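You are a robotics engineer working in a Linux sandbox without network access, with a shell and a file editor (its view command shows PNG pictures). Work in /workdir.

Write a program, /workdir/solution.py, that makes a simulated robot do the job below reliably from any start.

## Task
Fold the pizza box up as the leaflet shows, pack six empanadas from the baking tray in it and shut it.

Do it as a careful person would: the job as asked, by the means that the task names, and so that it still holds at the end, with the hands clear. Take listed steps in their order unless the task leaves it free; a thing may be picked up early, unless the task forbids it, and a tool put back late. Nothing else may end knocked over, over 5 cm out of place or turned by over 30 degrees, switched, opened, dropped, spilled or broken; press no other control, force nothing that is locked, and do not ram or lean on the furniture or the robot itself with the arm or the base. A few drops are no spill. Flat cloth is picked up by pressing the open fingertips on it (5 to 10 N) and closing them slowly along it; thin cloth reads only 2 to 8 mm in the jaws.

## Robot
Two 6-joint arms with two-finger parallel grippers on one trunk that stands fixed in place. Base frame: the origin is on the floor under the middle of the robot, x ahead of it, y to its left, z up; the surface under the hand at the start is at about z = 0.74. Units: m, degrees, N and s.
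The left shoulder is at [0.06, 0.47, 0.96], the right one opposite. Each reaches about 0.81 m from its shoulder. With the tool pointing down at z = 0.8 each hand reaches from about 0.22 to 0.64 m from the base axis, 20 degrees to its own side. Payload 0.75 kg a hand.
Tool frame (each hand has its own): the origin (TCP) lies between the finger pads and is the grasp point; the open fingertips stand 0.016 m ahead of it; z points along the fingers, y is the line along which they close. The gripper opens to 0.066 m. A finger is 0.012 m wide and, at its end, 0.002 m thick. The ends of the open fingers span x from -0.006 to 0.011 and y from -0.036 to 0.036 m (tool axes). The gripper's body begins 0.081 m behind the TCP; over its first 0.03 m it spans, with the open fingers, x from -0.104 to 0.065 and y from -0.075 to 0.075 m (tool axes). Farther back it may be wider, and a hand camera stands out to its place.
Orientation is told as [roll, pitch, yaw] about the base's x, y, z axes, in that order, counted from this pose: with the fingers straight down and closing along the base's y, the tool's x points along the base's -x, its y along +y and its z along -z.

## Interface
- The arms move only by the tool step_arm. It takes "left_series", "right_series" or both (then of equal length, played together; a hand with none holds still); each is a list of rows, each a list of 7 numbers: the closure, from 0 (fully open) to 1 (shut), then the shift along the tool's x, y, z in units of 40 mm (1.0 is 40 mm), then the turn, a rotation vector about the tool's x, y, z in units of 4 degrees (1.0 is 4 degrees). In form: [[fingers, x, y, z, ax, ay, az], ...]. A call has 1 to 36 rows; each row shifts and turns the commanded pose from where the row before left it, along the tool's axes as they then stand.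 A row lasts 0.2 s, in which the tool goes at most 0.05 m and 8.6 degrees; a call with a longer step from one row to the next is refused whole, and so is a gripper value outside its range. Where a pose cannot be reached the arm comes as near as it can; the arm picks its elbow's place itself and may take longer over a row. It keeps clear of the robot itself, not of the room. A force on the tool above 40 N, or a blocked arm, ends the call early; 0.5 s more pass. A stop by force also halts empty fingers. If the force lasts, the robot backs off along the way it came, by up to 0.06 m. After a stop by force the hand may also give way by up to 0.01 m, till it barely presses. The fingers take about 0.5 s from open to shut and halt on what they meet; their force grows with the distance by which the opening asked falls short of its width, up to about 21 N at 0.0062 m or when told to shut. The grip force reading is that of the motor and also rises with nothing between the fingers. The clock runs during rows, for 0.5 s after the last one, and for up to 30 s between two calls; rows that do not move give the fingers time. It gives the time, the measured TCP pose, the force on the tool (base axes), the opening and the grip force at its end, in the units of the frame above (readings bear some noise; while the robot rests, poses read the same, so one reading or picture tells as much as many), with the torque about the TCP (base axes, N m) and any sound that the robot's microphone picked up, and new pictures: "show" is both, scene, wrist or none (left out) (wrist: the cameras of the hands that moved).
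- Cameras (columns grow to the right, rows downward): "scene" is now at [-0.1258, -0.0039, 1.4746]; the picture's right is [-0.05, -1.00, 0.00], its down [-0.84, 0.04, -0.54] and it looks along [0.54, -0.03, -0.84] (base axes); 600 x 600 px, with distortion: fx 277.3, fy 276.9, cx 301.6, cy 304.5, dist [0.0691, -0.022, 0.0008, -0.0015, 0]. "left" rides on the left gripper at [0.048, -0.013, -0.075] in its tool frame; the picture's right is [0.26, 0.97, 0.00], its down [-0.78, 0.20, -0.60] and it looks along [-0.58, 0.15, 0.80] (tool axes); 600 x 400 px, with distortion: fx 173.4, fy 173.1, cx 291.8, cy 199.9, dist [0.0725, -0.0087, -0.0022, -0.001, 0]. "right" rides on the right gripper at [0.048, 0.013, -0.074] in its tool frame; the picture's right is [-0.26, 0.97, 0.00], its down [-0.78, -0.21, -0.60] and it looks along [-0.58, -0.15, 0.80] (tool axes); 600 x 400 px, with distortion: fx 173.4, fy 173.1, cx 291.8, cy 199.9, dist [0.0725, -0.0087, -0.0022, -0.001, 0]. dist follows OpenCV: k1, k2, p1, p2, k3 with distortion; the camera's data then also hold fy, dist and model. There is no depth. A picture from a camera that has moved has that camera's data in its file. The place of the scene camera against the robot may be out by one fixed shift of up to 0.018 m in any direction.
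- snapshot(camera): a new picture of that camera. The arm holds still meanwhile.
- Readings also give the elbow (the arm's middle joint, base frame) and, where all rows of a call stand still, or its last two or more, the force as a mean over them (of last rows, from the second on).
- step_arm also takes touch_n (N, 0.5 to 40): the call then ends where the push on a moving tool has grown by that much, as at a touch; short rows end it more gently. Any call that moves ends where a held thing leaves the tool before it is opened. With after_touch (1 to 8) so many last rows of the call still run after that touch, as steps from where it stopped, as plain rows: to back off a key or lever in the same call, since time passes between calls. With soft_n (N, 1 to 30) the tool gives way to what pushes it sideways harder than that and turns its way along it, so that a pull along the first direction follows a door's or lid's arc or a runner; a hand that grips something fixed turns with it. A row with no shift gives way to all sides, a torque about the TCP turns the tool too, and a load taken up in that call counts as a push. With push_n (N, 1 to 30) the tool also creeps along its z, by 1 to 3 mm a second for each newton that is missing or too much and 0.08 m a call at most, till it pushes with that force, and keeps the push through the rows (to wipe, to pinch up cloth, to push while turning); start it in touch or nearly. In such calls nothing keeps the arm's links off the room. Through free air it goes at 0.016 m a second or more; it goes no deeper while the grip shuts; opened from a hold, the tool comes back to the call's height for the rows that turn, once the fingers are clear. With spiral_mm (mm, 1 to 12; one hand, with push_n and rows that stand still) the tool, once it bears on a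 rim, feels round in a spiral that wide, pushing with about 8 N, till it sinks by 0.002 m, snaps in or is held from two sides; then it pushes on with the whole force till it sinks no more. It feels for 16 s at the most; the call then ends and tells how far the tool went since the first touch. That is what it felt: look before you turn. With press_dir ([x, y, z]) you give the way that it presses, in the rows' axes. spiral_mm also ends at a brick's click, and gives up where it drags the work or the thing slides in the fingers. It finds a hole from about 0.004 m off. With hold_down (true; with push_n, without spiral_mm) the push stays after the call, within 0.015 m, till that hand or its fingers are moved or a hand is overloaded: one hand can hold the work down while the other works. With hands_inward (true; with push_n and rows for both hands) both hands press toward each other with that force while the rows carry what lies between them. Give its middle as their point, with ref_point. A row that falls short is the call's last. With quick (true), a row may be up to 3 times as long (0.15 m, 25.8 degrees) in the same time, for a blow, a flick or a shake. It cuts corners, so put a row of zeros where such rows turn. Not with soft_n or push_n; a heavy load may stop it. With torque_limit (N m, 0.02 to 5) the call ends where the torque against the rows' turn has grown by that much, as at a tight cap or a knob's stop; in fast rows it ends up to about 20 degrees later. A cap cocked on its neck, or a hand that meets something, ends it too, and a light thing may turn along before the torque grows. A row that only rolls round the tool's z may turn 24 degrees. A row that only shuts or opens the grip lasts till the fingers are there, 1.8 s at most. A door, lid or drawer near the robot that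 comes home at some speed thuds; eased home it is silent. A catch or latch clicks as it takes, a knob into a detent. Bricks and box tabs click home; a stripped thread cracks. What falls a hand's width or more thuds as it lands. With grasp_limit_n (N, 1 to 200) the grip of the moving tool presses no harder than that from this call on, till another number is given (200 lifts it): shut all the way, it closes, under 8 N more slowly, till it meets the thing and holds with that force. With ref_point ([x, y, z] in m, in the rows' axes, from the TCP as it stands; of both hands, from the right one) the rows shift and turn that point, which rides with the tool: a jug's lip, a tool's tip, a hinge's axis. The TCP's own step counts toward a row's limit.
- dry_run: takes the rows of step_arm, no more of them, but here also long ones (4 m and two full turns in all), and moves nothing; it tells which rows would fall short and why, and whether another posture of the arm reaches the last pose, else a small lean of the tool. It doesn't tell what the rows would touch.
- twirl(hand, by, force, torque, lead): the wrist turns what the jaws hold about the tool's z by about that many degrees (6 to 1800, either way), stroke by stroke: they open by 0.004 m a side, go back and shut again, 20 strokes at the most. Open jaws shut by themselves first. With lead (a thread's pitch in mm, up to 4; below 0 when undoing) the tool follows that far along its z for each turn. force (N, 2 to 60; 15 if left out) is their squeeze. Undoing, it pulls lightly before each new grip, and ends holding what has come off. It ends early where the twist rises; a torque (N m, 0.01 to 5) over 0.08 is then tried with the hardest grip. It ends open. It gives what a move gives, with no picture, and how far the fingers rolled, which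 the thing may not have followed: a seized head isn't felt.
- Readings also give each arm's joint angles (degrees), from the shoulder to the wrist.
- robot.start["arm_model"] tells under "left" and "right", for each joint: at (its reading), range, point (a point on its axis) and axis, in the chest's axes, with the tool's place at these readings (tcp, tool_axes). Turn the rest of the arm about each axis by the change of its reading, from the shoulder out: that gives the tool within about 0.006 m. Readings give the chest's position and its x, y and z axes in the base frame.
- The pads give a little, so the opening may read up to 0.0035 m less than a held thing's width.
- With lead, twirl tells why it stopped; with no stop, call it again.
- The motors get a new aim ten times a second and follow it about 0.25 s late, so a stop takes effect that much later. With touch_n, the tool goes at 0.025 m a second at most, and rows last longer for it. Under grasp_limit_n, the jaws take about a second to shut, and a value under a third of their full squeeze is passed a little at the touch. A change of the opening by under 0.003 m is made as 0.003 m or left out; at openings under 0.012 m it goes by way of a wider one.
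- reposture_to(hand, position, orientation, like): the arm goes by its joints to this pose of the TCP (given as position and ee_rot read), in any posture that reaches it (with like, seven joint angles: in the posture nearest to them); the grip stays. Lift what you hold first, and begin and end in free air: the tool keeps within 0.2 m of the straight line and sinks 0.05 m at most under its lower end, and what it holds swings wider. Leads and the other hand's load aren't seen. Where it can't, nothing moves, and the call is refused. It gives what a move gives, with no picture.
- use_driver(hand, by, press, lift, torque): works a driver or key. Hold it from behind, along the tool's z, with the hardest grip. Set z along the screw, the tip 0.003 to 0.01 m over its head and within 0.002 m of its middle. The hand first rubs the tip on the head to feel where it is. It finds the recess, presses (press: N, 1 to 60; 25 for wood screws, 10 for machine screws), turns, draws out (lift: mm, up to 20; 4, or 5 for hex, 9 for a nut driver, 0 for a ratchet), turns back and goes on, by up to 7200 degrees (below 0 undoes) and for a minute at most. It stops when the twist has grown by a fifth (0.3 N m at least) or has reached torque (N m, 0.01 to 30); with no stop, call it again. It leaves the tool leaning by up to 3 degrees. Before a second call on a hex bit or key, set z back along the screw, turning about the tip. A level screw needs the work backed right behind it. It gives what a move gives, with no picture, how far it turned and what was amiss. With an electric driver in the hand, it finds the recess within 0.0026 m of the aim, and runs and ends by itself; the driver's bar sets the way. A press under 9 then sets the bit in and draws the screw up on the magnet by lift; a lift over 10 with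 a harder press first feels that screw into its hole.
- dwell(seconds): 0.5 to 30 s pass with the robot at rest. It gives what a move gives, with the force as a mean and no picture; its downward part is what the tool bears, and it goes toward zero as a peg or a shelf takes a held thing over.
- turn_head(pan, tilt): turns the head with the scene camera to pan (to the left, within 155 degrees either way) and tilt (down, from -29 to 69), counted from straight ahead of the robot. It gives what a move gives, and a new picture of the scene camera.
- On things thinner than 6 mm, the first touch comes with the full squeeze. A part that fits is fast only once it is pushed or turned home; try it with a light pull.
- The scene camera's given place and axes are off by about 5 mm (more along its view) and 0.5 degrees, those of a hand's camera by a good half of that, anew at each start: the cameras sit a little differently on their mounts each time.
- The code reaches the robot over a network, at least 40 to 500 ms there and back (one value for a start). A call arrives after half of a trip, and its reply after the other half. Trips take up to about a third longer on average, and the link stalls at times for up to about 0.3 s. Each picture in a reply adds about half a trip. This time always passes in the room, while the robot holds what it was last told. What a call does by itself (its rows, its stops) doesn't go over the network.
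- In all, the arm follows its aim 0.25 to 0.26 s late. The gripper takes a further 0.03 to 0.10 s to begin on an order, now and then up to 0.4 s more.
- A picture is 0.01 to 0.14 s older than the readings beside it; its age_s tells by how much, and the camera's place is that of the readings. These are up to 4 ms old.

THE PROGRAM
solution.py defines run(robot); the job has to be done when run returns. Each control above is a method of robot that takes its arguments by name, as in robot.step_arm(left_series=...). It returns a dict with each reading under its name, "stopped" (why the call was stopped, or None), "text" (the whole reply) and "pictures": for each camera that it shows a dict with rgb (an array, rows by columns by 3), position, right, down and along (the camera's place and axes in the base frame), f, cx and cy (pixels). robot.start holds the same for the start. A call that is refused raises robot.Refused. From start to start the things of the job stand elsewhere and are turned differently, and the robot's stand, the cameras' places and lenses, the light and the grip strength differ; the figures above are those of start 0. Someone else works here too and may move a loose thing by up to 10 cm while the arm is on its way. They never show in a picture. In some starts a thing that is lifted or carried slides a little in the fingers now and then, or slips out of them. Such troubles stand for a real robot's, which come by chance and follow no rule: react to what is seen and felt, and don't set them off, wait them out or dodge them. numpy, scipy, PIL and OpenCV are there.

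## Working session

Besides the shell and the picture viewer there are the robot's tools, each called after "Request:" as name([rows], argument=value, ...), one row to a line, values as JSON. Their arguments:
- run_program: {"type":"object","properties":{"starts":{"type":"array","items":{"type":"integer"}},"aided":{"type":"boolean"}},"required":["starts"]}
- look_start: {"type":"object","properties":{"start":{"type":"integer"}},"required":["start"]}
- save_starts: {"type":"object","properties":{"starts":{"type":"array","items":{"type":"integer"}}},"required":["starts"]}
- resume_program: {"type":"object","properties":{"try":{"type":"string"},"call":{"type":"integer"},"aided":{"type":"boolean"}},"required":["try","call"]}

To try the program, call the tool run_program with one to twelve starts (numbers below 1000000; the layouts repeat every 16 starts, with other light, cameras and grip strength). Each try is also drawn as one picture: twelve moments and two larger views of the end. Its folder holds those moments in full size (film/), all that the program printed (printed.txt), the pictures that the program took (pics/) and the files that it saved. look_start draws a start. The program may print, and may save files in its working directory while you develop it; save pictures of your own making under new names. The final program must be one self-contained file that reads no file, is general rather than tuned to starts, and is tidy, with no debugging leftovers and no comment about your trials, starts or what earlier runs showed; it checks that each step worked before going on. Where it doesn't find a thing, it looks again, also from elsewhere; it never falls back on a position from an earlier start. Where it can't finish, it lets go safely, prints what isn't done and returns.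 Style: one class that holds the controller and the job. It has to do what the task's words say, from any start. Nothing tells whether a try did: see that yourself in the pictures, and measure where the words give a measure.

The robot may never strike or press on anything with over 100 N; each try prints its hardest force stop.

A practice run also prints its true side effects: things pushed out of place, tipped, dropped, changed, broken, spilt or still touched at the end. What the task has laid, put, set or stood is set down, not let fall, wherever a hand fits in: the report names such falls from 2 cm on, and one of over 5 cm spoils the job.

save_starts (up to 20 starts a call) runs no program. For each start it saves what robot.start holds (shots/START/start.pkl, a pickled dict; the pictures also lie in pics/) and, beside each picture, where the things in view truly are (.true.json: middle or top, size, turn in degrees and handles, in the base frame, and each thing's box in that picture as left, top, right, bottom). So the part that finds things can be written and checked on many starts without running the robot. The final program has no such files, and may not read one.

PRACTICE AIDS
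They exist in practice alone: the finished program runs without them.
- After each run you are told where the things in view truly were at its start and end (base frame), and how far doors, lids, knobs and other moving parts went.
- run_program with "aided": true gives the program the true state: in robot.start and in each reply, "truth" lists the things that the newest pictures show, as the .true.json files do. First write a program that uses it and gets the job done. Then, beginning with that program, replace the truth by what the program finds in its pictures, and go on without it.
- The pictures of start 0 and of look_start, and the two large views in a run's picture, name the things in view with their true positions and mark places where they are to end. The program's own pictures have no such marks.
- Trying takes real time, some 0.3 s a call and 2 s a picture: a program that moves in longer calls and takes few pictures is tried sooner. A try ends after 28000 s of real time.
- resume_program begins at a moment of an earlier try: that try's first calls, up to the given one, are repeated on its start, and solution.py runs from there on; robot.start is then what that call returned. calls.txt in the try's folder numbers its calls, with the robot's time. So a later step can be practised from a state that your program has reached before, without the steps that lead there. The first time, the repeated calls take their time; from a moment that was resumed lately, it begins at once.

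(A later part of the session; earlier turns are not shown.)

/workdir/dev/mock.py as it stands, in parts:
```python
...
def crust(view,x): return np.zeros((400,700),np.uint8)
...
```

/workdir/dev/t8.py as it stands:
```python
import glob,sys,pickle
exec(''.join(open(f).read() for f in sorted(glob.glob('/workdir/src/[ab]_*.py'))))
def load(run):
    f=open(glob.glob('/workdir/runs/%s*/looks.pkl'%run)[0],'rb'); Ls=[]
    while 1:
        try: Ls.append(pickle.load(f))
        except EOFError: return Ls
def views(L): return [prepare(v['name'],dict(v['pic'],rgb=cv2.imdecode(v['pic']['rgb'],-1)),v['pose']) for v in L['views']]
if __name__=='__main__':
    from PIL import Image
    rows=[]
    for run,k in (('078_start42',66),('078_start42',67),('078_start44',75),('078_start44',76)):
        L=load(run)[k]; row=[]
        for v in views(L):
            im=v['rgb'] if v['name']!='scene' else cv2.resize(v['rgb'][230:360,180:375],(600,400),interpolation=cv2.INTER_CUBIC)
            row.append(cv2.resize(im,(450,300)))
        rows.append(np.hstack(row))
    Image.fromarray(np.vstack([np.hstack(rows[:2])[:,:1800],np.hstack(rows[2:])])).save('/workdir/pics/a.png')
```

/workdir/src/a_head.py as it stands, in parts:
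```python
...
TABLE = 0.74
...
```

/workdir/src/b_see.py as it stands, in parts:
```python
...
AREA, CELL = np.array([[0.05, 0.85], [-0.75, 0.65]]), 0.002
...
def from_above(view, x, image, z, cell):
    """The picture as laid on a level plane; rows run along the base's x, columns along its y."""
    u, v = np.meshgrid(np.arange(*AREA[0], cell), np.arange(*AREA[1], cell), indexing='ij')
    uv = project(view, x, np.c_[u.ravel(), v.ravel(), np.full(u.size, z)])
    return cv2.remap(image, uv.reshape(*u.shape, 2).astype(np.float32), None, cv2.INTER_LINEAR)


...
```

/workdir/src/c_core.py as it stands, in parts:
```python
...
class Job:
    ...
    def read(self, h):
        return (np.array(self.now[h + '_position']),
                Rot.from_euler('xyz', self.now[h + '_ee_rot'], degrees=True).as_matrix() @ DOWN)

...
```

Request:
run_program(starts=[64,66,68,69,70,72,74,76,78,79], aided=true)

```text
start 64: the program ran to its end; ended at 1350 s after 1162 calls; force stops 3, the hardest at 40 N; side effects: none; picture: runs/085_start64/film.png
truly, at the start (base frame, m): pizza box middle [0.43, -0.1, 0.741], turned -180.0 degrees; empanada middle [0.49, 0.329, 0.757], turned -161.0 degrees; pizza box inside top [0.43, -0.102, 0.743], turned -180.0 degrees; empanada middle [0.427, 0.233, 0.757], turned 10.0 degrees; empanada middle [0.407, 0.307, 0.757], turned 21.0 degrees; empanada middle [0.51, 0.255, 0.757], turned 18.0 degrees; empanada middle [0.593, 0.277, 0.757], turned -168.0 degrees; empanada middle [0.574, 0.351, 0.757], turned 8.0 degrees; pizza box right side middle [0.299, -0.1, 0.741], turned to 0.0 degrees (shut 90.0, open 0.0); pizza box right front ear middle [0.299, 0.037, 0.741], turned to -0.0 degrees (shut 90.0, open 0.0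); pizza box front wall middle [0.43, 0.036, 0.741], turned to -0.0 degrees (shut 90.0, open 0.0); pizza box wall top middle [0.43, 0.064, 0.741], turned to 0.0 degrees (shut 90.0, open 0.0); pizza box inner wall middle [0.43, 0.091, 0.741], turned to 0.0 degrees (shut 90.0, open 0.0); baking tray middle [0.5, 0.292, 0.746], turned -75.0 degrees; pizza box right back ear middle [0.299, -0.236, 0.741], turned to 0.0 degrees (shut 90.0, open 0.0); pizza box back wall middle [0.43, -0.237, 0.741], turned to -0.0 degrees (shut 90.0, open 0.0)
truly, at the end (base frame, m): pizza box middle [0.35, -0.011, 0.741], turned 177.0 degrees; empanada middle [0.434, 0.31, 0.757], turned -13.0 degrees; pizza box inside top [0.35, -0.013, 0.743], turned 177.0 degrees; empanada middle [0.409, -0.062, 0.756], turned -96.0 degrees; empanada middle [0.351, -0.056, 0.756], turned -93.0 degrees; empanada middle [0.292, -0.053, 0.756], turned -93.0 degrees; empanada middle [0.408, 0.018, 0.756], turned 87.0 degrees; empanada middle [0.49, 0.33, 0.757], turned -162.0 degrees; pizza box lid flap middle [0.329, -0.381, 0.827], turned to 60.1 degrees (shut 90.0, open 0.0); pizza box lid middle [0.335, -0.273, 0.781], turned to -2.2 degrees (shut 90.0, open 0.0); pizza box left lid wing middle [0.436, -0.277, 0.801], turned to 94.1 degrees (shut 90.0, open 0.0); pizza box right lid wing middle [0.235, -0.266, 0.801], turned to 94.7 degrees (shut 90.0, open 0.0); baking tray middle [0.5, 0.294, 0.746], turned -76.0 degrees
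truly, parts that move: pizza box right side turns from 90 (shut) to 0 (open) degrees: 0 at the start, 0 to 152.1 on the way, 90.8 at the end; pizza box right front ear turns from 90 (shut) to 0 (open) degrees: -0 at the start, -45.9 to 171.9 on the way, 89.6 at the end; pizza box front wall turns from 90 (shut) to 0 (open) degrees: -0 at the start, -0.2 to 90.6 on the way, 89.4 at the end; pizza box wall top turns from 90 (shut) to 0 (open) degrees: 0 at the start, 0 to 97.9 on the way, 89.7 at the end; pizza box inner wall turns from 90 (shut) to 0 (open) degrees: 0 at the start, -1.2 to 109.1 on the way, 89.5 at the end; pizza box right back ear turns from 90 (shut) to 0 (open) degrees: 0 at the start, -45.8 to 172 on the way, 91.7 at the end; pizza box back wall turns from 90 (shut) to 0 (open) degrees: -0 at the start, -0.4 to 16.9 on the way, 16.4 at the end; pizza box lid flap turns from 90 (shut) to 0 (open) degrees: 0 at the start, 0 to 111.7 on the way, 60.1 at the end

start 66: the program ran to its end; ended at 1405 s after 1135 calls; force stops 2, the hardest at 40 N; side effects: none; picture: runs/085_start66/film.png
truly, at the start (base frame, m): pizza box middle [0.43, -0.1, 0.741], turned -180.0 degrees; empanada middle [0.496, 0.244, 0.757], turned -11.0 degrees; pizza box inside top [0.43, -0.102, 0.743], turned -180.0 degrees; empanada middle [0.579, 0.223, 0.757], turned 163.0 degrees; empanada middle [0.412, 0.265, 0.757], turned -19.0 degrees; empanada middle [0.514, 0.318, 0.757], turned 170.0 degrees; empanada middle [0.598, 0.297, 0.757], turned -21.0 degrees; empanada middle [0.431, 0.339, 0.757], turned -8.0 degrees; baking tray middle [0.505, 0.281, 0.746], turned -104.0 degrees; pizza box right side middle [0.299, -0.1, 0.741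], turned to 0.0 degrees (shut 90.0, open 0.0); pizza box right front ear middle [0.299, 0.037, 0.741], turned to -0.0 degrees (shut 90.0, open 0.0); pizza box front wall middle [0.43, 0.036, 0.741], turned to -0.0 degrees (shut 90.0, open 0.0); pizza box wall top middle [0.43, 0.064, 0.741], turned to 0.0 degrees (shut 90.0, open 0.0); pizza box right back ear middle [0.299, -0.236, 0.741], turned to 0.0 degrees (shut 90.0, open 0.0); pizza box inner wall middle [0.43, 0.091, 0.741], turned to 0.0 degrees (shut 90.0, open 0.0); pizza box back wall middle [0.43, -0.237, 0.741], turned to -0.0 degrees (shut 90.0, open 0.0)
truly, at the end (base frame, m): pizza box middle [0.363, -0.011, 0.741], turned 175.0 degrees; baking tray middle [0.505, 0.281, 0.746], turned -104.0 degrees
truly, parts that move: pizza box right side turns from 90 (shut) to 0 (open) degrees: 0 at the start, 0 to 151.2 on the way, 90.3 at the end; pizza box right front ear turns from 90 (shut) to 0 (open) degrees: -0 at the start, -41 to 166.5 on the way, 89.6 at the end; pizza box front wall turns from 90 (shut) to 0 (open) degrees: -0 at the start, -0.2 to 90.5 on the way, 89.4 at the end; pizza box wall top turns from 90 (shut) to 0 (open) degrees: 0 at the start, -0.1 to 97 on the way, 90.1 at the end; pizza box right back ear turns from 90 (shut) to 0 (open) degrees: 0 at the start, -41.6 to 168.6 on the way, 89.5 at the end; pizza box inner wall turns from 90 (shut) to 0 (open) degrees: 0 at the start, -0.1 to 109.7 on the way, 89.1 at the end; pizza box back wall turns from 90 (shut) to 0 (open) degrees: -0 at the start, -0.7 to 90.5 on the way, 87.5 at the end; pizza box left side turns from 90 (shut) to 0 (open) degrees: 0 at the start, 0 to 157.9 on the way, 89.4 at the end

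start 68: the program ran to its end; ended at 1637 s after 1186 calls; force stops 8, the hardest at 44 N; side effects: none; picture: runs/085_start68/film.png
truly, at the start (base frame, m): pizza box middle [0.43, -0.1, 0.741], turned -180.0 degrees; empanada middle [0.49, 0.261, 0.757], turned -78.0 degrees; pizza box inside top [0.43, -0.102, 0.743], turned -180.0 degrees; empanada middle [0.391, 0.318, 0.757], turned -68.0 degrees; empanada middle [0.434, 0.424, 0.757], turned -65.0 degrees; empanada middle [0.418, 0.236, 0.757], turned 106.0 degrees; empanada middle [0.462, 0.342, 0.757], turned 113.0 degrees; empanada middle [0.363, 0.399, 0.757], turned -76.0 degrees; pizza box right front ear middle [0.299, 0.037, 0.741], turned to -0.0 degrees (shut 90.0, open 0.0); pizza box right side middle [0.299, -0.1, 0.741], turned to 0.0 degrees (shut 90.0, open 0.0); pizza box front wall middle [0.43, 0.036, 0.741], turned to -0.0 degrees (shut 90.0, open 0.0); pizza box wall top middle [0.43, 0.064, 0.741], turned to 0.0 degrees (shut 90.0, open 0.0); pizza box inner wall middle [0.43, 0.091, 0.741], turned to 0.0 degrees (shut 90.0, open 0.0); baking tray middle [0.426, 0.33, 0.746], turned -161.0 degrees; pizza box right back ear middle [0.299, -0.236, 0.741], turned to 0.0 degrees (shut 90.0, open 0.0); pizza box back wall middle [0.43, -0.237, 0.741], turned to -0.0 degrees (shut 90.0, open 0.0)
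truly, at the end (base frame, m): pizza box middle [0.375, -0.016, 0.741], turned 176.0 degrees; baking tray middle [0.429, 0.33, 0.746], turned -161.0 degrees
truly, parts that move: pizza box right front ear turns from 90 (shut) to 0 (open) degrees: -0 at the start, -55.4 to 162.7 on the way, 89.6 at the end; pizza box right side turns from 90 (shut) to 0 (open) degrees: 0 at the start, 0 to 153.9 on the way, 90.6 at the end; pizza box front wall turns from 90 (shut) to 0 (open) degrees: -0 at the start, -0.2 to 90.6 on the way, 89.4 at the end; pizza box wall top turns from 90 (shut) to 0 (open) degrees: 0 at the start, 0 to 98.4 on the way, 89.7 at the end; pizza box inner wall turns from 90 (shut) to 0 (open) degrees: 0 at the start, -0.1 to 109.4 on the way, 89.5 at the end; pizza box right back ear turns from 90 (shut) to 0 (open) degrees: 0 at the start, -55.6 to 172 on the way, 89.5 at the end; pizza box back wall turns from 90 (shut) to 0 (open) degrees: -0 at the start, -0.7 to 90.5 on the way, 87.5 at the end; pizza box lid flap turns from 90 (shut) to 0 (open) degrees: 0 at the start, 0 to 112.4 on the way, 85.8 at the end

start 69: the program ran to its end; ended at 1678 s after 1138 calls; force stops 1, the hardest at 41 N; side effects: none; picture: runs/085_start69/film.png
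truly, at the start (base frame, m): pizza box middle [0.43, -0.1, 0.741], turned -180.0 degrees; empanada middle [0.523, 0.365, 0.757], turned -126.0 degrees; pizza box inside top [0.43, -0.102, 0.743], turned -180.0 degrees; empanada middle [0.408, 0.237, 0.757], turned -139.0 degrees; empanada middle [0.466, 0.416, 0.757], turned -137.0 degrees; empanada middle [0.351, 0.287, 0.757], turned 45.0 degrees; empanada middle [0.465, 0.301, 0.757], turned 52.0 degrees; empanada middle [0.409, 0.351, 0.757], turned -129.0 degrees; pizza box right front ear middle [0.299, 0.037, 0.741], turned to -0.0 degrees (shut 90.0, open 0.0); pizza box right side middle [0.299, -0.1, 0.741], turned to 0.0 degrees (shut 90.0, open 0.0); pizza box front wall middle [0.43, 0.036, 0.741], turned to -0.0 degrees (shut 90.0, open 0.0); pizza box wall top middle [0.43, 0.064, 0.741], turned to 0.0 degrees (shut 90.0, open 0.0); pizza box inner wall middle [0.43, 0.091, 0.741], turned to 0.0 degrees (shut 90.0, open 0.0); baking tray middle [0.437, 0.326, 0.746], turned 138.0 degrees; pizza box right back ear middle [0.299, -0.236, 0.741], turned to 0.0 degrees (shut 90.0, open 0.0); pizza box left front ear middle [0.561, 0.037, 0.741], turned to -0.0 degrees (shut 90.0, open 0.0)
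truly, at the end (base frame, m): baking tray middle [0.437, 0.327, 0.746], turned 139.0 degrees
truly, parts that move: pizza box right front ear turns from 90 (shut) to 0 (open) degrees: -0 at the start, -47.7 to 161.4 on the way, 89.6 at the end; pizza box right side turns from 90 (shut) to 0 (open) degrees: 0 at the start, 0 to 153.4 on the way, 89.9 at the end; pizza box front wall turns from 90 (shut) to 0 (open) degrees: -0 at the start, -0.2 to 90.5 on the way, 89.4 at the end; pizza box wall top turns from 90 (shut) to 0 (open) degrees: 0 at the start, 0 to 97.8 on the way, 89.3 at the end; pizza box inner wall turns from 90 (shut) to 0 (open) degrees: 0 at the start, 0 to 109.9 on the way, 89.9 at the end; pizza box right back ear turns from 90 (shut) to 0 (open) degrees: 0 at the start, -48.1 to 172 on the way, 89.4 at the end; pizza box left front ear turns from 90 (shut) to 0 (open) degrees: -0 at the start, -38.4 to 163.1 on the way, 89.6 at the end; pizza box left side turns from 90 (shut) to 0 (open) degrees: 0 at the start, 0 to 150.8 on the way, 89.6 at the end

start 70: the program ran to its end; ended at 1333 s after 916 calls; force stops 5, the hardest at 40 N; side effects: pizza box inner is still touched; picture: runs/085_start70/film.png
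truly, at the start (base frame, m): pizza box middle [0.43, -0.1, 0.741], turned -180.0 degrees; empanada middle [0.372, 0.327, 0.757], turned -13.0 degrees; pizza box inside top [0.43, -0.102, 0.743], turned -180.0 degrees; empanada middle [0.453, 0.299, 0.757], turned 165.0 degrees; empanada middle [0.51, 0.199, 0.757], turned 158.0 degrees; empanada middle [0.535, 0.271, 0.757], turned -26.0 degrees; empanada middle [0.347, 0.255, 0.757], turned -24.0 degrees; empanada middle [0.429, 0.227, 0.757], turned -16.0 degrees; baking tray middle [0.441, 0.263, 0.746], turned -109.0 degrees; pizza box right side middle [0.299, -0.1, 0.741], turned to 0.0 degrees (shut 90.0, open 0.0); pizza box right front ear middle [0.299, 0.037, 0.741], turned to -0.0 degrees (shut 90.0, open 0.0); pizza box front wall middle [0.43, 0.036, 0.741], turned to -0.0 degrees (shut 90.0, open 0.0); pizza box wall top middle [0.43, 0.064, 0.741], turned to 0.0 degrees (shut 90.0, open 0.0); pizza box right back ear middle [0.299, -0.236, 0.741], turned to 0.0 degrees (shut 90.0, open 0.0); pizza box inner wall middle [0.43, 0.091, 0.741], turned to 0.0 degrees (shut 90.0, open 0.0); pizza box back wall middle [0.43, -0.237, 0.741], turned to -0.0 degrees (shut 90.0, open 0.0)
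truly, at the end (base frame, m): pizza box middle [0.342, 0.506, 0.908], turned 180.0 degrees; empanada middle [0.372, 0.327, 0.757], turned -13.0 degrees; pizza box inside top [0.342, 0.504, 0.909], turned 180.0 degrees; empanada middle [0.51, 0.199, 0.757], turned 158.0 degrees; empanada middle [0.535, 0.271, 0.757], turned -26.0 degrees; empanada middle [0.347, 0.255, 0.757], turned -24.0 degrees; empanada middle [0.429, 0.227, 0.757], turned -16.0 degrees; pizza box inner wall middle [0.342, 0.567, 0.991], turned to 77.4 degrees (shut 90.0, open 0.0); pizza box wall top middle [0.342, 0.582, 1.011], turned to 51.3 degrees (shut 90.0, open 0.0); pizza box front wall middle [0.342, 0.594, 0.987], turned to 80.3 degrees (shut 90.0, open 0.0); pizza box right side middle [0.236, 0.494, 0.93], turned to 90.9 degrees (shut 90.0, open 0.0); pizza box left side middle [0.448, 0.493, 0.93], turned to 91.7 degrees (shut 90.0, open 0.0); pizza box back wall middle [0.342, 0.387, 0.842], turned to 4.6 degrees (shut 90.0, open 0.0); pizza box right back ear middle [0.221, 0.38, 0.864], turned to -32.6 degrees (shut 90.0, open 0.0); pizza box left back ear middle [0.464, 0.38, 0.865], turned to -35.4 degrees (shut 90.0, open 0.0); pizza box lid middle [0.342, 0.265, 0.794], turned to 4.3 degrees (shut 90.0, open 0.0)
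truly, parts that move: pizza box right side turns from 90 (shut) to 0 (open) degrees: 0 at the start, 0 to 157.7 on the way, 90.9 at the end; pizza box right front ear turns from 90 (shut) to 0 (open) degrees: -0 at the start, -67.9 to 165.9 on the way, 89.2 at the end; pizza box front wall turns from 90 (shut) to 0 (open) degrees: -0 at the start, -0.2 to 90.6 on the way, 80.3 at the end; pizza box wall top turns from 90 (shut) to 0 (open) degrees: 0 at the start, -0.1 to 96.6 on the way, 51.3 at the end; pizza box right back ear turns from 90 (shut) to 0 (open) degrees: 0 at the start, -67.8 to 0.2 on the way, -32.6 at the end; pizza box inner wall turns from 90 (shut) to 0 (open) degrees: 0 at the start, -0.1 to 136.7 on the way, 77.4 at the end; pizza box back wall turns from 90 (shut) to 0 (open) degrees: -0 at the start, -0.1 to 8.3 on the way, 4.6 at the end; pizza box lid flap turns from 90 (shut) to 0 (open) degrees: 0 at the start, 0 to 0.7 on the way, 0.7 at the end

start 72: the program ran to its end; ended at 1441 s after 1091 calls; force stops 1, the hardest at 40 N; side effects: none; picture: runs/085_start72/film.png
truly, at the start (base frame, m): pizza box middle [0.43, -0.1, 0.741], turned -180.0 degrees; empanada middle [0.516, 0.297, 0.757], turned 172.0 degrees; pizza box inside top [0.43, -0.102, 0.743], turned -180.0 degrees; empanada middle [0.5, 0.223, 0.757], turned -9.0 degrees; empanada middle [0.432, 0.315, 0.757], turned -6.0 degrees; empanada middle [0.6, 0.279, 0.757], turned -19.0 degrees; empanada middle [0.416, 0.241, 0.757], turned -17.0 degrees; empanada middle [0.584, 0.205, 0.757], turned 165.0 degrees; baking tray middle [0.508, 0.26, 0.746], turned -102.0 degrees; pizza box inner wall middle [0.43, 0.091, 0.741], turned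 to 0.0 degrees (shut 90.0, open 0.0); pizza box right front ear middle [0.299, 0.037, 0.741], turned to -0.0 degrees (shut 90.0, open 0.0); pizza box right side middle [0.299, -0.1, 0.741], turned to 0.0 degrees (shut 90.0, open 0.0); pizza box wall top middle [0.43, 0.064, 0.741], turned to 0.0 degrees (shut 90.0, open 0.0); pizza box front wall middle [0.43, 0.036, 0.741], turned to -0.0 degrees (shut 90.0, open 0.0); pizza box right back ear middle [0.299, -0.236, 0.741], turned to 0.0 degrees (shut 90.0, open 0.0); pizza box left front ear middle [0.561, 0.037, 0.741], turned to -0.0 degrees (shut 90.0, open 0.0)
truly, at the end (base frame, m): pizza box middle [0.365, -0.005, 0.741], turned -180.0 degrees; baking tray middle [0.506, 0.259, 0.746], turned -102.0 degrees
truly, parts that move: pizza box inner wall turns from 90 (shut) to 0 (open) degrees: 0 at the start, -0.1 to 109.4 on the way, 90.2 at the end; pizza box right front ear turns from 90 (shut) to 0 (open) degrees: -0 at the start, -46.3 to 166 on the way, 89.6 at the end; pizza box right side turns from 90 (shut) to 0 (open) degrees: 0 at the start, 0 to 153.7 on the way, 89.5 at the end; pizza box wall top turns from 90 (shut) to 0 (open) degrees: 0 at the start, -0.1 to 97.3 on the way, 89 at the end; pizza box front wall turns from 90 (shut) to 0 (open) degrees: -0 at the start, -0.2 to 90.7 on the way, 89.4 at the end; pizza box right back ear turns from 90 (shut) to 0 (open) degrees: 0 at the start, -46.8 to 171.9 on the way, 89.5 at the end; pizza box left front ear turns from 90 (shut) to 0 (open) degrees: -0 at the start, -77.4 to 166.3 on the way, 89.6 at the end; pizza box back wall turns from 90 (shut) to 0 (open) degrees: -0 at the start, -0.6 to 90.5 on the way, 87.5 at the end

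start 74: the program ran to its end; ended at 1448 s after 1184 calls; force stops 5, the hardest at 40 N; side effects: none; picture: runs/085_start74/film.png
truly, at the start (base frame, m): pizza box middle [0.38, -0.15, 0.741], turned -180.0 degrees; empanada middle [0.288, 0.28, 0.757], turned -1.0 degrees; pizza box inside top [0.38, -0.152, 0.743], turned -180.0 degrees; empanada middle [0.374, 0.282, 0.757], turned -175.0 degrees; empanada middle [0.376, 0.206, 0.757], turned 6.0 degrees; empanada middle [0.46, 0.284, 0.757], turned 177.0 degrees; empanada middle [0.462, 0.208, 0.757], turned -172.0 degrees; empanada middle [0.29, 0.204, 0.757], turned 175.0 degrees; baking tray middle [0.375, 0.244, 0.746], turned 92.0 degrees; pizza box right front ear middle [0.249, -0.013, 0.741], turned to -0.0 degrees (shut 90.0, open 0.0); pizza box front wall middle [0.38, -0.014, 0.741], turned to -0.0 degrees (shut 90.0, open 0.0); pizza box right side middle [0.249, -0.15, 0.741], turned to 0.0 degrees (shut 90.0, open 0.0); pizza box wall top middle [0.38, 0.014, 0.741], turned to 0.0 degrees (shut 90.0, open 0.0); pizza box inner wall middle [0.38, 0.041, 0.741], turned to 0.0 degrees (shut 90.0, open 0.0); pizza box left front ear middle [0.511, -0.013, 0.741], turned to -0.0 degrees (shut 90.0, open 0.0); pizza box right back ear middle [0.249, -0.286, 0.741], turned to 0.0 degrees (shut 90.0, open 0.0)
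truly, at the end (base frame, m): pizza box middle [0.354, -0.005, 0.741], turned 178.0 degrees; baking tray middle [0.375, 0.244, 0.746], turned 92.0 degrees
truly, parts that move: pizza box right front ear turns from 90 (shut) to 0 (open) degrees: -0 at the start, -40.8 to 160.2 on the way, 89.6 at the end; pizza box front wall turns from 90 (shut) to 0 (open) degrees: -0 at the start, -0.2 to 90.5 on the way, 89.4 at the end; pizza box right side turns from 90 (shut) to 0 (open) degrees: 0 at the start, 0 to 151.1 on the way, 89.4 at the end; pizza box wall top turns from 90 (shut) to 0 (open) degrees: 0 at the start, 0 to 97.7 on the way, 90.4 at the end; pizza box inner wall turns from 90 (shut) to 0 (open) degrees: 0 at the start, 0 to 109.7 on the way, 88.8 at the end; pizza box left front ear turns from 90 (shut) to 0 (open) degrees: -0 at the start, -75.2 to 165.6 on the way, 89.6 at the end; pizza box right back ear turns from 90 (shut) to 0 (open) degrees: 0 at the start, -41.3 to 168.8 on the way, 89.4 at the end; pizza box lid flap turns from 90 (shut) to 0 (open) degrees: 0 at the start, 0 to 110.3 on the way, 86.2 at the end

start 76: the program ran to its end; ended at 1406 s after 1039 calls; force stops 3, the hardest at 40 N; side effects: none; picture: runs/085_start76/film.png
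truly, at the start (base frame, m): pizza box middle [0.43, -0.1, 0.741], turned -180.0 degrees; empanada middle [0.446, 0.317, 0.757], turned -175.0 degrees; pizza box inside top [0.43, -0.102, 0.743], turned -180.0 degrees; empanada middle [0.448, 0.241, 0.757], turned 6.0 degrees; empanada middle [0.534, 0.244, 0.757], turned -172.0 degrees; empanada middle [0.363, 0.238, 0.757], turned 175.0 degrees; empanada middle [0.36, 0.314, 0.757], turned -1.0 degrees; empanada middle [0.532, 0.32, 0.757], turned 177.0 degrees; pizza box right front ear middle [0.299, 0.037, 0.741], turned to -0.0 degrees (shut 90.0, open 0.0); pizza box right side middle [0.299, -0.1, 0.741], turned to 0.0 degrees (shut 90.0, open 0.0); pizza box front wall middle [0.43, 0.036, 0.741], turned to -0.0 degrees (shut 90.0, open 0.0); pizza box wall top middle [0.43, 0.064, 0.741], turned to 0.0 degrees (shut 90.0, open 0.0); baking tray middle [0.447, 0.279, 0.746], turned 92.0 degrees; pizza box inner wall middle [0.43, 0.091, 0.741], turned to 0.0 degrees (shut 90.0, open 0.0); pizza box right back ear middle [0.299, -0.236, 0.741], turned to 0.0 degrees (shut 90.0, open 0.0); pizza box back wall middle [0.43, -0.237, 0.741], turned to -0.0 degrees (shut 90.0, open 0.0)
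truly, at the end (base frame, m): pizza box middle [0.379, -0.123, 0.741], turned 178.0 degrees; empanada middle [0.446, 0.317, 0.757], turned -175.0 degrees; pizza box inside top [0.379, -0.125, 0.743], turned 178.0 degrees; empanada middle [0.448, 0.241, 0.757], turned 6.0 degrees; empanada middle [0.534, 0.244, 0.757], turned -172.0 degrees; empanada middle [0.363, 0.238, 0.757], turned 175.0 degrees; empanada middle [0.36, 0.314, 0.757], turned -1.0 degrees; empanada middle [0.532, 0.32, 0.757], turned 177.0 degrees; pizza box lid flap middle [0.366, -0.517, 0.742], turned to 0.4 degrees (shut 90.0, open 0.0); pizza box lid middle [0.37, -0.391, 0.741], turned to -0.0 degrees (shut 90.0, open 0.0); pizza box right lid wing middle [0.249, -0.39, 0.742], turned to 0.7 degrees (shut 90.0, open 0.0); pizza box left lid wing middle [0.491, -0.398, 0.742], turned to 0.2 degrees (shut 90.0, open 0.0); baking tray middle [0.447, 0.279, 0.746], turned 92.0 degrees; pizza box right back ear middle [0.257, -0.253, 0.766], turned to -23.2 degrees (shut 90.0, open 0.0); pizza box back wall middle [0.374, -0.26, 0.741], turned to -0.0 degrees (shut 90.0, open 0.0); pizza box left back ear middle [0.499, -0.256, 0.766], turned to -40.5 degrees (shut 90.0, open 0.0)
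truly, parts that move: pizza box right front ear turns from 90 (shut) to 0 (open) degrees: -0 at the start, -52.1 to 158 on the way, 88.6 at the end; pizza box right side turns from 90 (shut) to 0 (open) degrees: 0 at the start, 0 to 153.8 on the way, 89.8 at the end; pizza box front wall turns from 90 (shut) to 0 (open) degrees: -0 at the start, -0.2 to 91.1 on the way, 51.6 at the end; pizza box wall top turns from 90 (shut) to 0 (open) degrees: 0 at the start, 0 to 37.9 on the way, 18.6 at the end; pizza box inner wall turns from 90 (shut) to 0 (open) degrees: 0 at the start, -0.1 to 132.7 on the way, 72.1 at the end; pizza box right back ear turns from 90 (shut) to 0 (open) degrees: 0 at the start, -52.5 to 0.7 on the way, -23.2 at the end; pizza box back wall turns from 90 (shut) to 0 (open) degrees: -0 at the start, -0.1 to 8 on the way, -0 at the end; pizza box lid flap turns from 90 (shut) to 0 (open) degrees: 0 at the start, 0 to 0.7 on the way, 0.4 at the end

start 78: the program ran to its end; ended at 1700 s after 1302 calls; force stops 6, the hardest at 40 N; side effects: none; picture: runs/085_start78/film.png
truly, at the start (base frame, m): pizza box middle [0.43, -0.1, 0.741], turned -180.0 degrees; empanada middle [0.398, 0.418, 0.757], turned -117.0 degrees; pizza box inside top [0.43, -0.102, 0.743], turned -180.0 degrees; empanada middle [0.436, 0.309, 0.757], turned 72.0 degrees; empanada middle [0.468, 0.389, 0.757], turned -106.0 degrees; empanada middle [0.366, 0.338, 0.757], turned -109.0 degrees; empanada middle [0.403, 0.23, 0.757], turned -119.0 degrees; empanada middle [0.333, 0.258, 0.757], turned 65.0 degrees; pizza box right front ear middle [0.299, 0.037, 0.741], turned to -0.0 degrees (shut 90.0, open 0.0); pizza box front wall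 middle [0.43, 0.036, 0.741], turned to -0.0 degrees (shut 90.0, open 0.0); pizza box wall top middle [0.43, 0.064, 0.741], turned to 0.0 degrees (shut 90.0, open 0.0); pizza box inner wall middle [0.43, 0.091, 0.741], turned to 0.0 degrees (shut 90.0, open 0.0); pizza box right side middle [0.299, -0.1, 0.741], turned to 0.0 degrees (shut 90.0, open 0.0); baking tray middle [0.401, 0.324, 0.746], turned 158.0 degrees; pizza box left front ear middle [0.561, 0.037, 0.741], turned to -0.0 degrees (shut 90.0, open 0.0); pizza box left side middle [0.561, -0.1, 0.741], turned to 0.0 degrees (shut 90.0, open 0.0)
truly, at the end (base frame, m): baking tray middle [0.402, 0.323, 0.746], turned 158.0 degrees
truly, parts that move: pizza box right front ear turns from 90 (shut) to 0 (open) degrees: -0 at the start, -33.7 to 167.8 on the way, 89.6 at the end; pizza box front wall turns from 90 (shut) to 0 (open) degrees: -0 at the start, -0.2 to 90.6 on the way, 89.5 at the end; pizza box wall top turns from 90 (shut) to 0 (open) degrees: 0 at the start, 0 to 98.3 on the way, 82.1 at the end; pizza box inner wall turns from 90 (shut) to 0 (open) degrees: 0 at the start, -1.4 to 109.4 on the way, 96.9 at the end; pizza box right side turns from 90 (shut) to 0 (open) degrees: 0 at the start, 0 to 149.9 on the way, 89.4 at the end; pizza box left front ear turns from 90 (shut) to 0 (open) degrees: -0 at the start, -74.1 to 167.5 on the way, 89.6 at the end; pizza box left side turns from 90 (shut) to 0 (open) degrees: 0 at the start, 0 to 159.7 on the way, 89.4 at the end; pizza box right back ear turns from 90 (shut) to 0 (open) degrees: 0 at the start, -34.1 to 169.5 on the way, 89.6 at the end

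start 79: the program ran to its end; ended at 1891 s after 1461 calls; force stops 5, the hardest at 52 N; side effects: none; picture: runs/085_start79/film.png
truly, at the start (base frame, m): pizza box middle [0.43, -0.1, 0.741], turned -180.0 degrees; empanada middle [0.556, 0.338, 0.757], turned 10.0 degrees; pizza box inside top [0.43, -0.102, 0.743], turned -180.0 degrees; empanada middle [0.474, 0.312, 0.757], turned -159.0 degrees; empanada middle [0.414, 0.214, 0.757], turned 12.0 degrees; empanada middle [0.578, 0.266, 0.757], turned -166.0 degrees; empanada middle [0.496, 0.24, 0.757], turned 20.0 degrees; empanada middle [0.392, 0.286, 0.757], turned 23.0 degrees; pizza box right side middle [0.299, -0.1, 0.741], turned to 0.0 degrees (shut 90.0, open 0.0); pizza box right front ear middle [0.299, 0.037, 0.741], turned to -0.0 degrees (shut 90.0, open 0.0); pizza box front wall middle [0.43, 0.036, 0.741], turned to -0.0 degrees (shut 90.0, open 0.0); pizza box wall top middle [0.43, 0.064, 0.741], turned to 0.0 degrees (shut 90.0, open 0.0); baking tray middle [0.485, 0.276, 0.746], turned -73.0 degrees; pizza box inner wall middle [0.43, 0.091, 0.741], turned to 0.0 degrees (shut 90.0, open 0.0); pizza box right back ear middle [0.299, -0.236, 0.741], turned to 0.0 degrees (shut 90.0, open 0.0); pizza box back wall middle [0.43, -0.237, 0.741], turned to -0.0 degrees (shut 90.0, open 0.0)
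truly, at the end (base frame, m): pizza box middle [0.365, -0.015, 0.741], turned 175.0 degrees; baking tray middle [0.485, 0.277, 0.746], turned -72.0 degrees
truly, parts that move: pizza box right side turns from 90 (shut) to 0 (open) degrees: 0 at the start, 0 to 149.1 on the way, 89.4 at the end; pizza box right front ear turns from 90 (shut) to 0 (open) degrees: -0 at the start, -30.8 to 164.1 on the way, 89.6 at the end; pizza box front wall turns from 90 (shut) to 0 (open) degrees: -0 at the start, -0.2 to 90.6 on the way, 89.4 at the end; pizza box wall top turns from 90 (shut) to 0 (open) degrees: 0 at the start, -0.1 to 98.3 on the way, 84.6 at the end; pizza box inner wall turns from 90 (shut) to 0 (open) degrees: 0 at the start, -1.2 to 98.6 on the way, 94.6 at the end; pizza box right back ear turns from 90 (shut) to 0 (open) degrees: 0 at the start, -31.3 to 172 on the way, 89.6 at the end; pizza box back wall turns from 90 (shut) to 0 (open) degrees: -0 at the start, -1.1 to 90.5 on the way, 87.5 at the end; pizza box left side turns from 90 (shut) to 0 (open) degrees: 0 at the start, 0 to 157.1 on the way, 89.5 at the end
```

```bash
cd /workdir; for d in runs/085_*; do echo "$d: $(grep -E '^== |GIVEUP|ERROR' $d/log.txt | sed -E 's/== ([0-9]) t=([0-9]+).*/\1:\2/' | cut -c1-90 | tr '\n' ' ')"; done
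```

```text
runs/085_start64: 0:89 1:409 2:559 3:594 4:678 5:733 6:1052 7:1105 GIVEUP pack the empanadas not all six are in the box pack GIVEUP pack the empanadas not all six are in the box pack 
runs/085_start66: 0:91 1:429 2:557 3:591 4:677 5:731 6:1092 7:1148 8:1333 9:1404 
runs/085_start68: 0:97 1:480 2:613 3:651 4:742 5:802 6:1301 7:1351 8:1557 9:1636 
runs/085_start69: 0:99 1:463 2:609 3:646 4:739 5:801 6:1251 7:1343 8:1595 9:1677 
runs/085_start70: 0:98 1:481 2:626 3:665 GIVEUP lock the inner wall the front wall does not lock lock_front GIVEUP lock the inner wall the box is not where it should be lock_front steady_front hold  
runs/085_start72: 0:94 1:388 2:544 3:579 4:668 5:727 6:1125 7:1171 8:1365 9:1440 
runs/085_start74: 0:89 1:415 2:575 3:637 4:721 5:776 6:1127 7:1181 8:1375 9:1447 
runs/085_start76: 0:94 1:491 2:638 3:674 GIVEUP lock the inner wall the front wall does not lock lock_front GIVEUP lock the inner wall the front wall does not lock lock_front 
runs/085_start78: 0:93 1:413 2:564 3:601 4:677 5:733 6:1357 7:1403 8:1622 9:1699 
runs/085_start79: 0:95 1:408 2:572 3:608 4:689 5:747 6:1550 7:1609 8:1813 9:1891 
```

```bash
cd /workdir && for s in 64 66 68 69 72 74 78 79; do echo "### $s $(grep -o 'top=[0-9]*\[[0-9]*\] inner=[0-9]*\[[0-9]*\]' runs/085_start$s/log.txt | head -20 | awk 'NR==FNR{a[NR]=$0} END{}')$(awk '/^== 2/{f=1} /^== 3/{f=0} f' runs/085_start$s/log.txt | grep -o 'top=[^ ]* inner=[^ ]*' | tail -1)"; awk '/^== 3/{f=1} /^== 4/{f=0} f' runs/085_start$s/log.txt | grep -v '^==' | sed -E 's/[0-9]+,[0-9]+:w-?[0-9]+\/F-?[0-9]+\/z-?[0-9]+ //g; s/>>\[.slip.\] ?//g; s/ (be|fe)[+-]=-?[0-9]+\[-?[0-9]+\]//g; s/tip \([^)]*\) //; s/F \([^)]*\) //; s/ t[0-9]+ l0.* e\([^)]*\)//' | tr -s ' \n' ' ' | cut -c1-620; echo; done
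```

```text
### 64 
 squeezed l err (1 -1 1) w8.3/2 g21 [89 20 90 89 90 90 1,-1] [97 57 90 90 90 90 1,-2] down l err (-0 0 0) w8.3/2 g20 L28 front=90[90] top=79[78] inner=99[101] seat l err (0 0 -0) w49.3/50 g0 >>['heard: click, click'] [90 90 2,-2] L29 front=89[89] top=80[90] inner=99[89] 

### 66 top=5[0] inner=6[14]
 squeezed l err (2 0 -1) w8.3/2 g26 [66 37 89 88 90 90 -0,1] [97 57 90 90 90 90 -0,-0] down l err (0 -0 -0) w8.3/2 g26 L28 front=89[90] top=80[77] inner=100[102] s+=94[90] seat l err (-1 1 -0) w49.9/50 g0 >>['heard: click, click'] [90 89 0,-0] L29 front=89[89] top=82[91] inner=99[89] 

### 68 
 squeezed l err (2 1 -1) w8.1/2 g34 [89 7 90 90 90 90 1,0] [97 58 90 90 90 90 1,-1] down l err (-0 0 -0) w8.1/2 g33 L26 front=89[90] top=80[78] inner=100[101] seat l err (0 0 -0) w49.6/50 g0 >>['heard: click, click'] [90 89 1,-1] L27 front=90[89] top=83[90] inner=99[89] 

### 69 top=7[1] inner=7[15]
 squeezed l err (1 -1 -1) w8.4/2 g30 [70 27 89 89 90 90 -0,-2] [97 58 90 90 90 90 -0,-2] down l err (-0 0 -0) w8.4/2 g30 L26 front=90[90] top=79[78] inner=100[101] seat l err (0 1 0) w49.8/50 g0 >>['heard: click, click'] [90 89 1,-1] L27 front=89[89] top=83[90] inner=99[89] 

### 72 top=7[1] inner=8[15]
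 squeezed l err (1 -1 2) w8.3/2 g33 [75 27 90 90 90 90 1,-7] [97 60 90 90 90 90 -1,-3] down l err (-0 1 -0) w8.1/2 g33 L25 front=89[90] top=79[77] inner=99[102] s+=94[90] seat l err (0 -0 0) w50.3/50 g0 >>['heard: click, click'] >>['FORCE'] [90 90 1,-1] L26 front=89[89] top=82[90] inner=99[90] 

### 74 top=7[2] inner=6[10]
 squeezed l err (0 -1 1) w8.1/2 g33 [85 23 90 89 90 91 0,-1] [97 57 90 90 90 90 0,-2] down l err (-1 -0 -1) w8.1/2 g33 L32 front=91[90] top=81[78] inner=101[101] seat l err (-0 -0 0) w49.9/50 g0 >>['heard: click, click'] [91 88 1,-2] L33 front=89[89] top=82[91] inner=99[88] 

### 78 
 squeezed l err (-0 -2 1) w8.1/2 g30 [95 13 90 90 ? 91 -0,1] [96 58 90 90 ? 90 1,0] down l err (-0 -0 1) w8.1/2 g30 >>['heard: click, click'] L27 front=90[90] top=81[81] inner=101[98] s+=95[90] 

### 79 
 squeezed l err (1 -1 2) w8.4/2 g24 [96 8 90 90 ? 90 -1,-1] [97 57 90 90 ? 90 -1,-1] down l err (-1 0 3) w8.4/2 g24 L26 front=90[90] top=79[82] inner=99[97] s+=94[90] 
```

```bash
cd /workdir && for s in 70 76; do echo "### $s"; awk '/^== 2/{f=1} f' runs/085_start$s/log.txt | sed -E 's/ (be|fe)[+-]=-?[0-9]+\[-?[0-9]+\]//g; s/>>\[.slip.\] ?/S /g' | cut -c1-520 | head -22; done
```

```text
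### 70
== 2 t=626.4
L25 t637 r0.62 (367 -115 1.3) e(0 -1 -1) top=6[-0] inner=8[15] s+=94[89]
    hold r tip (-22 -31 4) err (0 0 -0) F (5 6 10) w0.0/0 g18
L26 t648 l0.69 (368 -114 1.1) e(1 1 -1) top=6[-0] inner=8[15] s+=94[89]
    under l tip (-18 205 4) err (2 2 0) F (-6 6 3) w66.0/66 g0
    [74 -1,-1]
L27 t665 l0.59 (367 -114 1.1) e(-0 1 -1) front=36[35] top=6[1] inner=9[17] s+=93[89]
   
== 3 t=665.3
    squeezed l tip (-21 102 8) err (-0 -6 3) F (12 -22 -5) w36.0/2 g22 36,61:w0/F9/z-1 26,57:w-0/F-1/z-2 20,53:w-2/F11/z-2 15,51:w-4/F2/z-8 15,51:w4/F5/z-5 30,49:w-2/F4/z-7 42,46:w-0/F2/z-1 48,41:w-0/F1/z-0 [8 74 90 90 ? 89 0,-1] 46,31:w-0/F3/z2 42,23:w1/F7/z6 36,17:w4/F10/z5 31,11:w8/F10/z4 29,3:w6/F10/z-0 [7 117 90 90 ? 89 0,-1]
L28 t735 l0.29* (367 -114 1.1) e(5 -13 -1) front=54[75] top=55[5] inner=44[117] back=0[5] s-=88[92]
L29 t750 r0.53 (361 -109 2.4) e(-1 1 -1) top=55[5] inner=44[74]
    hold r tip (-19 -28 4) err (1 1 -0) F (-4 -5 17) w0.0/0 g17
L30 t762 l0.60 (362 -105 2.2) e(-2 2 0) front=45[51] top=52[6] inner=42[73]
    squeezed l tip (-20 103 6) err (-0 -4 2) F (11 -19 -7) w37.6/2 g21 36,61:w-1/F-0/z-7 26,57:w-3/F-4/z-9 20,53:w1/F0/z-7 15,51:w2/F4/z-4 15,51:w2/F5/z-4 30,49:w-2/F4/z-6 42,46:w-0/F2/z-0 48,41:w-0/F1/z-0 [8 74 91 92 90 89 1,-4] 46,31:w1/F2/z3 42,23:w-3/F8/z4 36,17:w3/F10/z6 31,11:w8/F12/z8 29,3:w7/F9/z-0 [9 109 91 92 90 89 2,-5]
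L31 t826 l0.27* (362 -105 2.2) e(2 -2 -1) front=54[63] top=55[11] inner=44[109] back=0[5]
    dragged r tip (-33 -327 4) err (-2 2 -0) F (-13 4 26) w60.4/60 g2
L32 t845 r0.58 (368 -105 3.6) e(1 -0 -0) front=53[63] top=55[11] inner=44[109]
L33 t850 r0.54 (366 -104 3.8) e(-1 0 -0) top=55[8] inner=44[73]
    hold r tip (-19 -31 4) err (0 0 -0) F (-2 -0 16) w0.0/0 g19
L34 t862 l0.63 (368 -100 3.5) e(-1 2 -0) front=45[50] top=52[8] inner=42[73] s+=96[92]
    squeezed l tip (-19 103 5) err (2 -4 1) F (7 -13 -7) w38.0/2 g21 36,61:w-0/F-6/z-8 26,57:w-3/F-4/z-9 20,53:w0/F-0/z-6 15,51:w2/F4/z-4 15,51:w2/F5/z-3 30,49:w-3/F4/z-5 42,46:w-0/F2/z-1 48,41:w-0/F1/z-1 [8 74 92 92 89 89 3,-5] 46,31:w0/F2/z2 42,23:w-1/F4/z2 36,17:w2/F7/z2 31,11:w6/F13/z6 29,3:w7/F12/z-1 [10 103 92 92 89 89 3,-5]
### 76
== 2 t=638.7
L27 t648 r0.61 (371 -114 2.0) e(0 -2 1) top=6[-0] inner=6[13] s+=96[90]
    hold r tip (-21 -31 3) err (0 0 0) F (1 3 12) w0.0/0 g24
L28 t659 l0.63 (371 -112 1.9) e(-1 -1 1) top=6[-0] inner=6[13] s+=96[90]
    under l tip (-19 204 2) err (0 1 0) F (-4 8 3) w66.0/66 g0
    [78 1,1]
L29 t674 l0.63 (372 -111 1.9) e(-0 -0 1) front=39[36] top=6[1] inner=6[15] s+=95[90]
   
== 3 t=674.5
    squeezed l tip (-28 103 2) err (-8 -5 -3) F (8 -23 -15) w29.0/2 g30 36,61:w-0/F10/z1 26,57:w-2/F-1/z-3 20,53:w1/F7/z-0 15,51:w-0/F8/z-5 15,51:w-0/F12/z-7 30,49:w-1/F5/z-4 42,46:w-0/F4/z1 48,41:w-2/F3/z1 [11 94 90 90 89 89 0,-1] 46,31:w-0/F3/z6 42,23:w1/F8/z9 36,17:w2/F10/z7 31,11:w6/F15/z12 29,3:w-0/F1/z-3 [15 128 90 91 90 90 -1,1]
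L30 t745 l0.25* (369 -103 1.9) e(1 -2 1) front=46[70] top=51[7] inner=24[113] back=-0[5] s+=95[90]
L31 t760 r0.58 (364 -104 2.3) e(-1 -2 1) front=46[50] top=52[7] inner=25[79] s+=95[90]
    hold r tip (-19 -30 3) err (0 0 -0) F (-6 -8 23) w0.0/0 g23
L32 t770 l0.68 (363 -98 2.1) e(-2 2 1) front=46[50] top=50[7] inner=41[79] s+=95[90]
    squeezed l tip (-18 109 4) err (1 2 -1) F (5 -12 -4) w35.6/2 g31 36,61:w-1/F3/z-6 26,57:w-2/F-2/z-13 20,53:w0/F5/z-8 15,51:w4/F7/z-6 15,51:w3/F10/z-6 30,49:w-2/F5/z-13 42,46:w-1/F3/z-10 48,41:w-1/F2/z-10 [9 79 91 91 ? 89 3,-1] 46,31:w-1/F3/z-7 42,23:w1/F3/z-8 36,17:w-1/F4/z-13 31,11:w3/F14/z-8 29,3:w5/F25/z-1 [9 82 91 91 ? 89 3,-1]
L33 t823 l0.60 (363 -102 2.2) e(-0 1 1) front=43[50] top=56[6] inner=46[66] s+=95[91]
    dragged r tip (-33 -332 4) err (-2 3 0) F (-8 6 23) w59.4/60 g0
L34 t840 r0.71 (371 -118 2.6) e(-1 -1 1) front=42[50] top=55[6] inner=46[66] s+=96[91]
L35 t845 r0.58 (372 -121 2.8) e(-0 -4 1) front=41[50] top=55[6] inner=45[66] s+=96[91]
    hold r tip (-17 -32 3) err (0 0 -0) F (-9 -6 21) w0.0/0 g26
L36 t855 l0.66 (371 -117 2.7) e(-2 -1 1) front=41[50] top=55[6] inner=44[66] s+=96[91]
    squeezed l tip (-19 106 2) err (1 -1 -3) F (9 -17 -7) w37.3/2 g32 36,61:w-1/F4/z-4 26,57:w-1/F-2/z-15 20,53:w2/F4/z-11 15,51:w6/F5/z-8 15,51:w4/F8/z-8 30,49:w-1/F5/z-14 42,46:w-1/F3/z-14 48,41:w-1/F1/z-13 [6 79 91 91 89 89 4,-0] 46,31:w-1/F4/z-9 42,23:w0/F3/z-9 36,17:w1/F0/z-15 31,11:w5/F11/z-10 29,3:w7/F22/z-3 [9 97 91 90 89 89 4,-0]
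```

```bash
cd /workdir && awk '/^== 7/{f=1} f' runs/085_start64/log.txt | sed -E 's/ (be|fe|s|w)[+-]=-?[0-9]+\[-?[0-9]+\]//g; s/ (top|inner|back|lid)=-?[0-9]+\[-?[0-9]+\]//g' | cut -c1-150 | head -22; grep -n click runs/085_start79/log.txt | cut -c1-50; awk '/^== 3/{f=1} /^== 4/{f=0} f' runs/085_start79/log.txt | cut -c300-900; python3 - <<'E'
exec(open('/workdir/dev/t8.py').read().split("if __name__")[0])
Ls=load('085_start64')
for i,L in enumerate(Ls):
    E=[np.round(t['centre'][:2],3).tolist() for t in L['views'][0]['truth'] if t['name']=='empanada' and abs(t['centre'][1]-0.31)<0.01]
    if L['time']>1000 and L['time']<1300: print(i,round(L['time']),E,end='; ')
from PIL import Image
v=views(Ls[-1])[0]; m=crust(v,Ls[-1]['x'])
top=from_above(v,Ls[-1]['x'],v['rgb'],TABLE+0.015,CELL)
a=np.hstack([top[100:300,330:600],np.dstack([m[100:300,330:600]*255]*3)])
Image.fromarray(cv2.resize(a,None,fx=2,fy=2)).save('/workdir/pics/a.png')
E
```

```text
== 7 t=1105.5
L54 t1111 0.67 (357 -14 -3.7) e(-4 0 0)
    got l tip (41 319 6) err (-3 1 -1) F (-0 -0 4) w25.7/0 g4 stock 6/0.0 emp(422 301) d(4 2 -5)
    >>['slip']
L55 t1129 0.66 (357 -14 -3.8) e(-5 1 0)
    got l tip (59 249 6) err (-2 -1 -1) F (0 -1 4) w37.2/0 g4 stock 4/0.0 emp(435 233) d(9 -1 -5)
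L56 t1147 l0.61 (361 -15 -3.7) e(-1 -0 0)
    set l tip (55 -40 5) err (-0 1 -0) F (12 -18 -4) w37.2/0 g3
L57 t1161 0.70 (359 -13 -3.8) e(-4 1 0)
    got l tip (139 281 6) err (-2 2 -1) F (2 -2 -0) w36.4/0 g3 stock 3/0.9 emp(519 256) d(10 -1 -1)
L58 t1178 l0.65 (361 -14 -3.5) e(-1 1 0)
    set l tip (6 -43 5) err (3 -0 -0) F (6 -6 4) w36.6/0 g4
L59 t1192 0.72 (352 -12 -3.3) e(-3 0 -0)
    got l tip (208 376 6) err (-2 1 -1) F (0 -0 4) w36.4/0 g3 stock 2/1.9 emp(584 350) d(11 -2 -2)
L60 t1210 l0.65 (354 -12 -3.2) e(-2 0 -0)
    set l tip (-53 -42 5) err (-0 0 -0) F (7 -12 -4) w36.4/0 g4
L61 t1224 0.75 (352 -12 -3.3) e(-4 1 -0)
    got l tip (230 305 5) err (0 -0 -1) F (-7 2 3) w36.7/0 g4 stock 1/2.7 emp(601 280) d(9 2 -1)
L62 t1240 l0.62 (355 -15 -3.3) e(-1 -2 -0)
    set l tip (58 38 4) err (2 1 0) F (-9 12 4) w36.7/0 g3
L63 t1252 0.74 (352 -12 -3.3) e(-4 1 -0)
    stock 0/3.6

F5/z-2 [97 57 90 90 ? 90 -1,-1]



48 1029 [[0.407, 0.307]]; 49 1052 [[0.407, 0.307]]; 50 1063 [[0.407, 0.307]]; 51 1072 [[0.407, 0.307]]; 52 1079 [[0.407, 0.307]]; 53 1103 [[0.407, 0.307]]; 54 1111 [[0.407, 0.307]]; 55 1129 [[0.434, 0.309]]; 56 1147 [[0.434, 0.31]]; 57 1161 [[0.434, 0.31]]; 58 1178 [[0.434, 0.31]]; 59 1192 [[0.434, 0.31]]; 60 1210 [[0.434, 0.31]]; 61 1224 [[0.434, 0.31]]; 62 1240 [[0.434, 0.31]]; 63 1252 [[0.434, 0.31]]; 64 1254 [[0.434, 0.31]]; 65 1257 [[0.434, 0.31]]; 66 1260 [[0.434, 0.31]]; 67 1262 [[0.434, 0.31]]; 68 1264 [[0.434, 0.31]]; 69 1267 [[0.434, 0.31]]; 70 1270 [[0.434, 0.31]]; 71 1272 [[0.434, 0.31]]; 72 1274 [[0.434, 0.31]]; 73 1277 [[0.434, 0.31]]; 74 1279 [[0.434, 0.31]]; 75 1282 [[0.434, 0.31]]; 76 1284 [[0.434, 0.31]]; 77 1287 [[0.434, 0.31]]; 78 1295 [[0.434, 0.31]]; 79 1298 [[0.434, 0.31]]; 
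```

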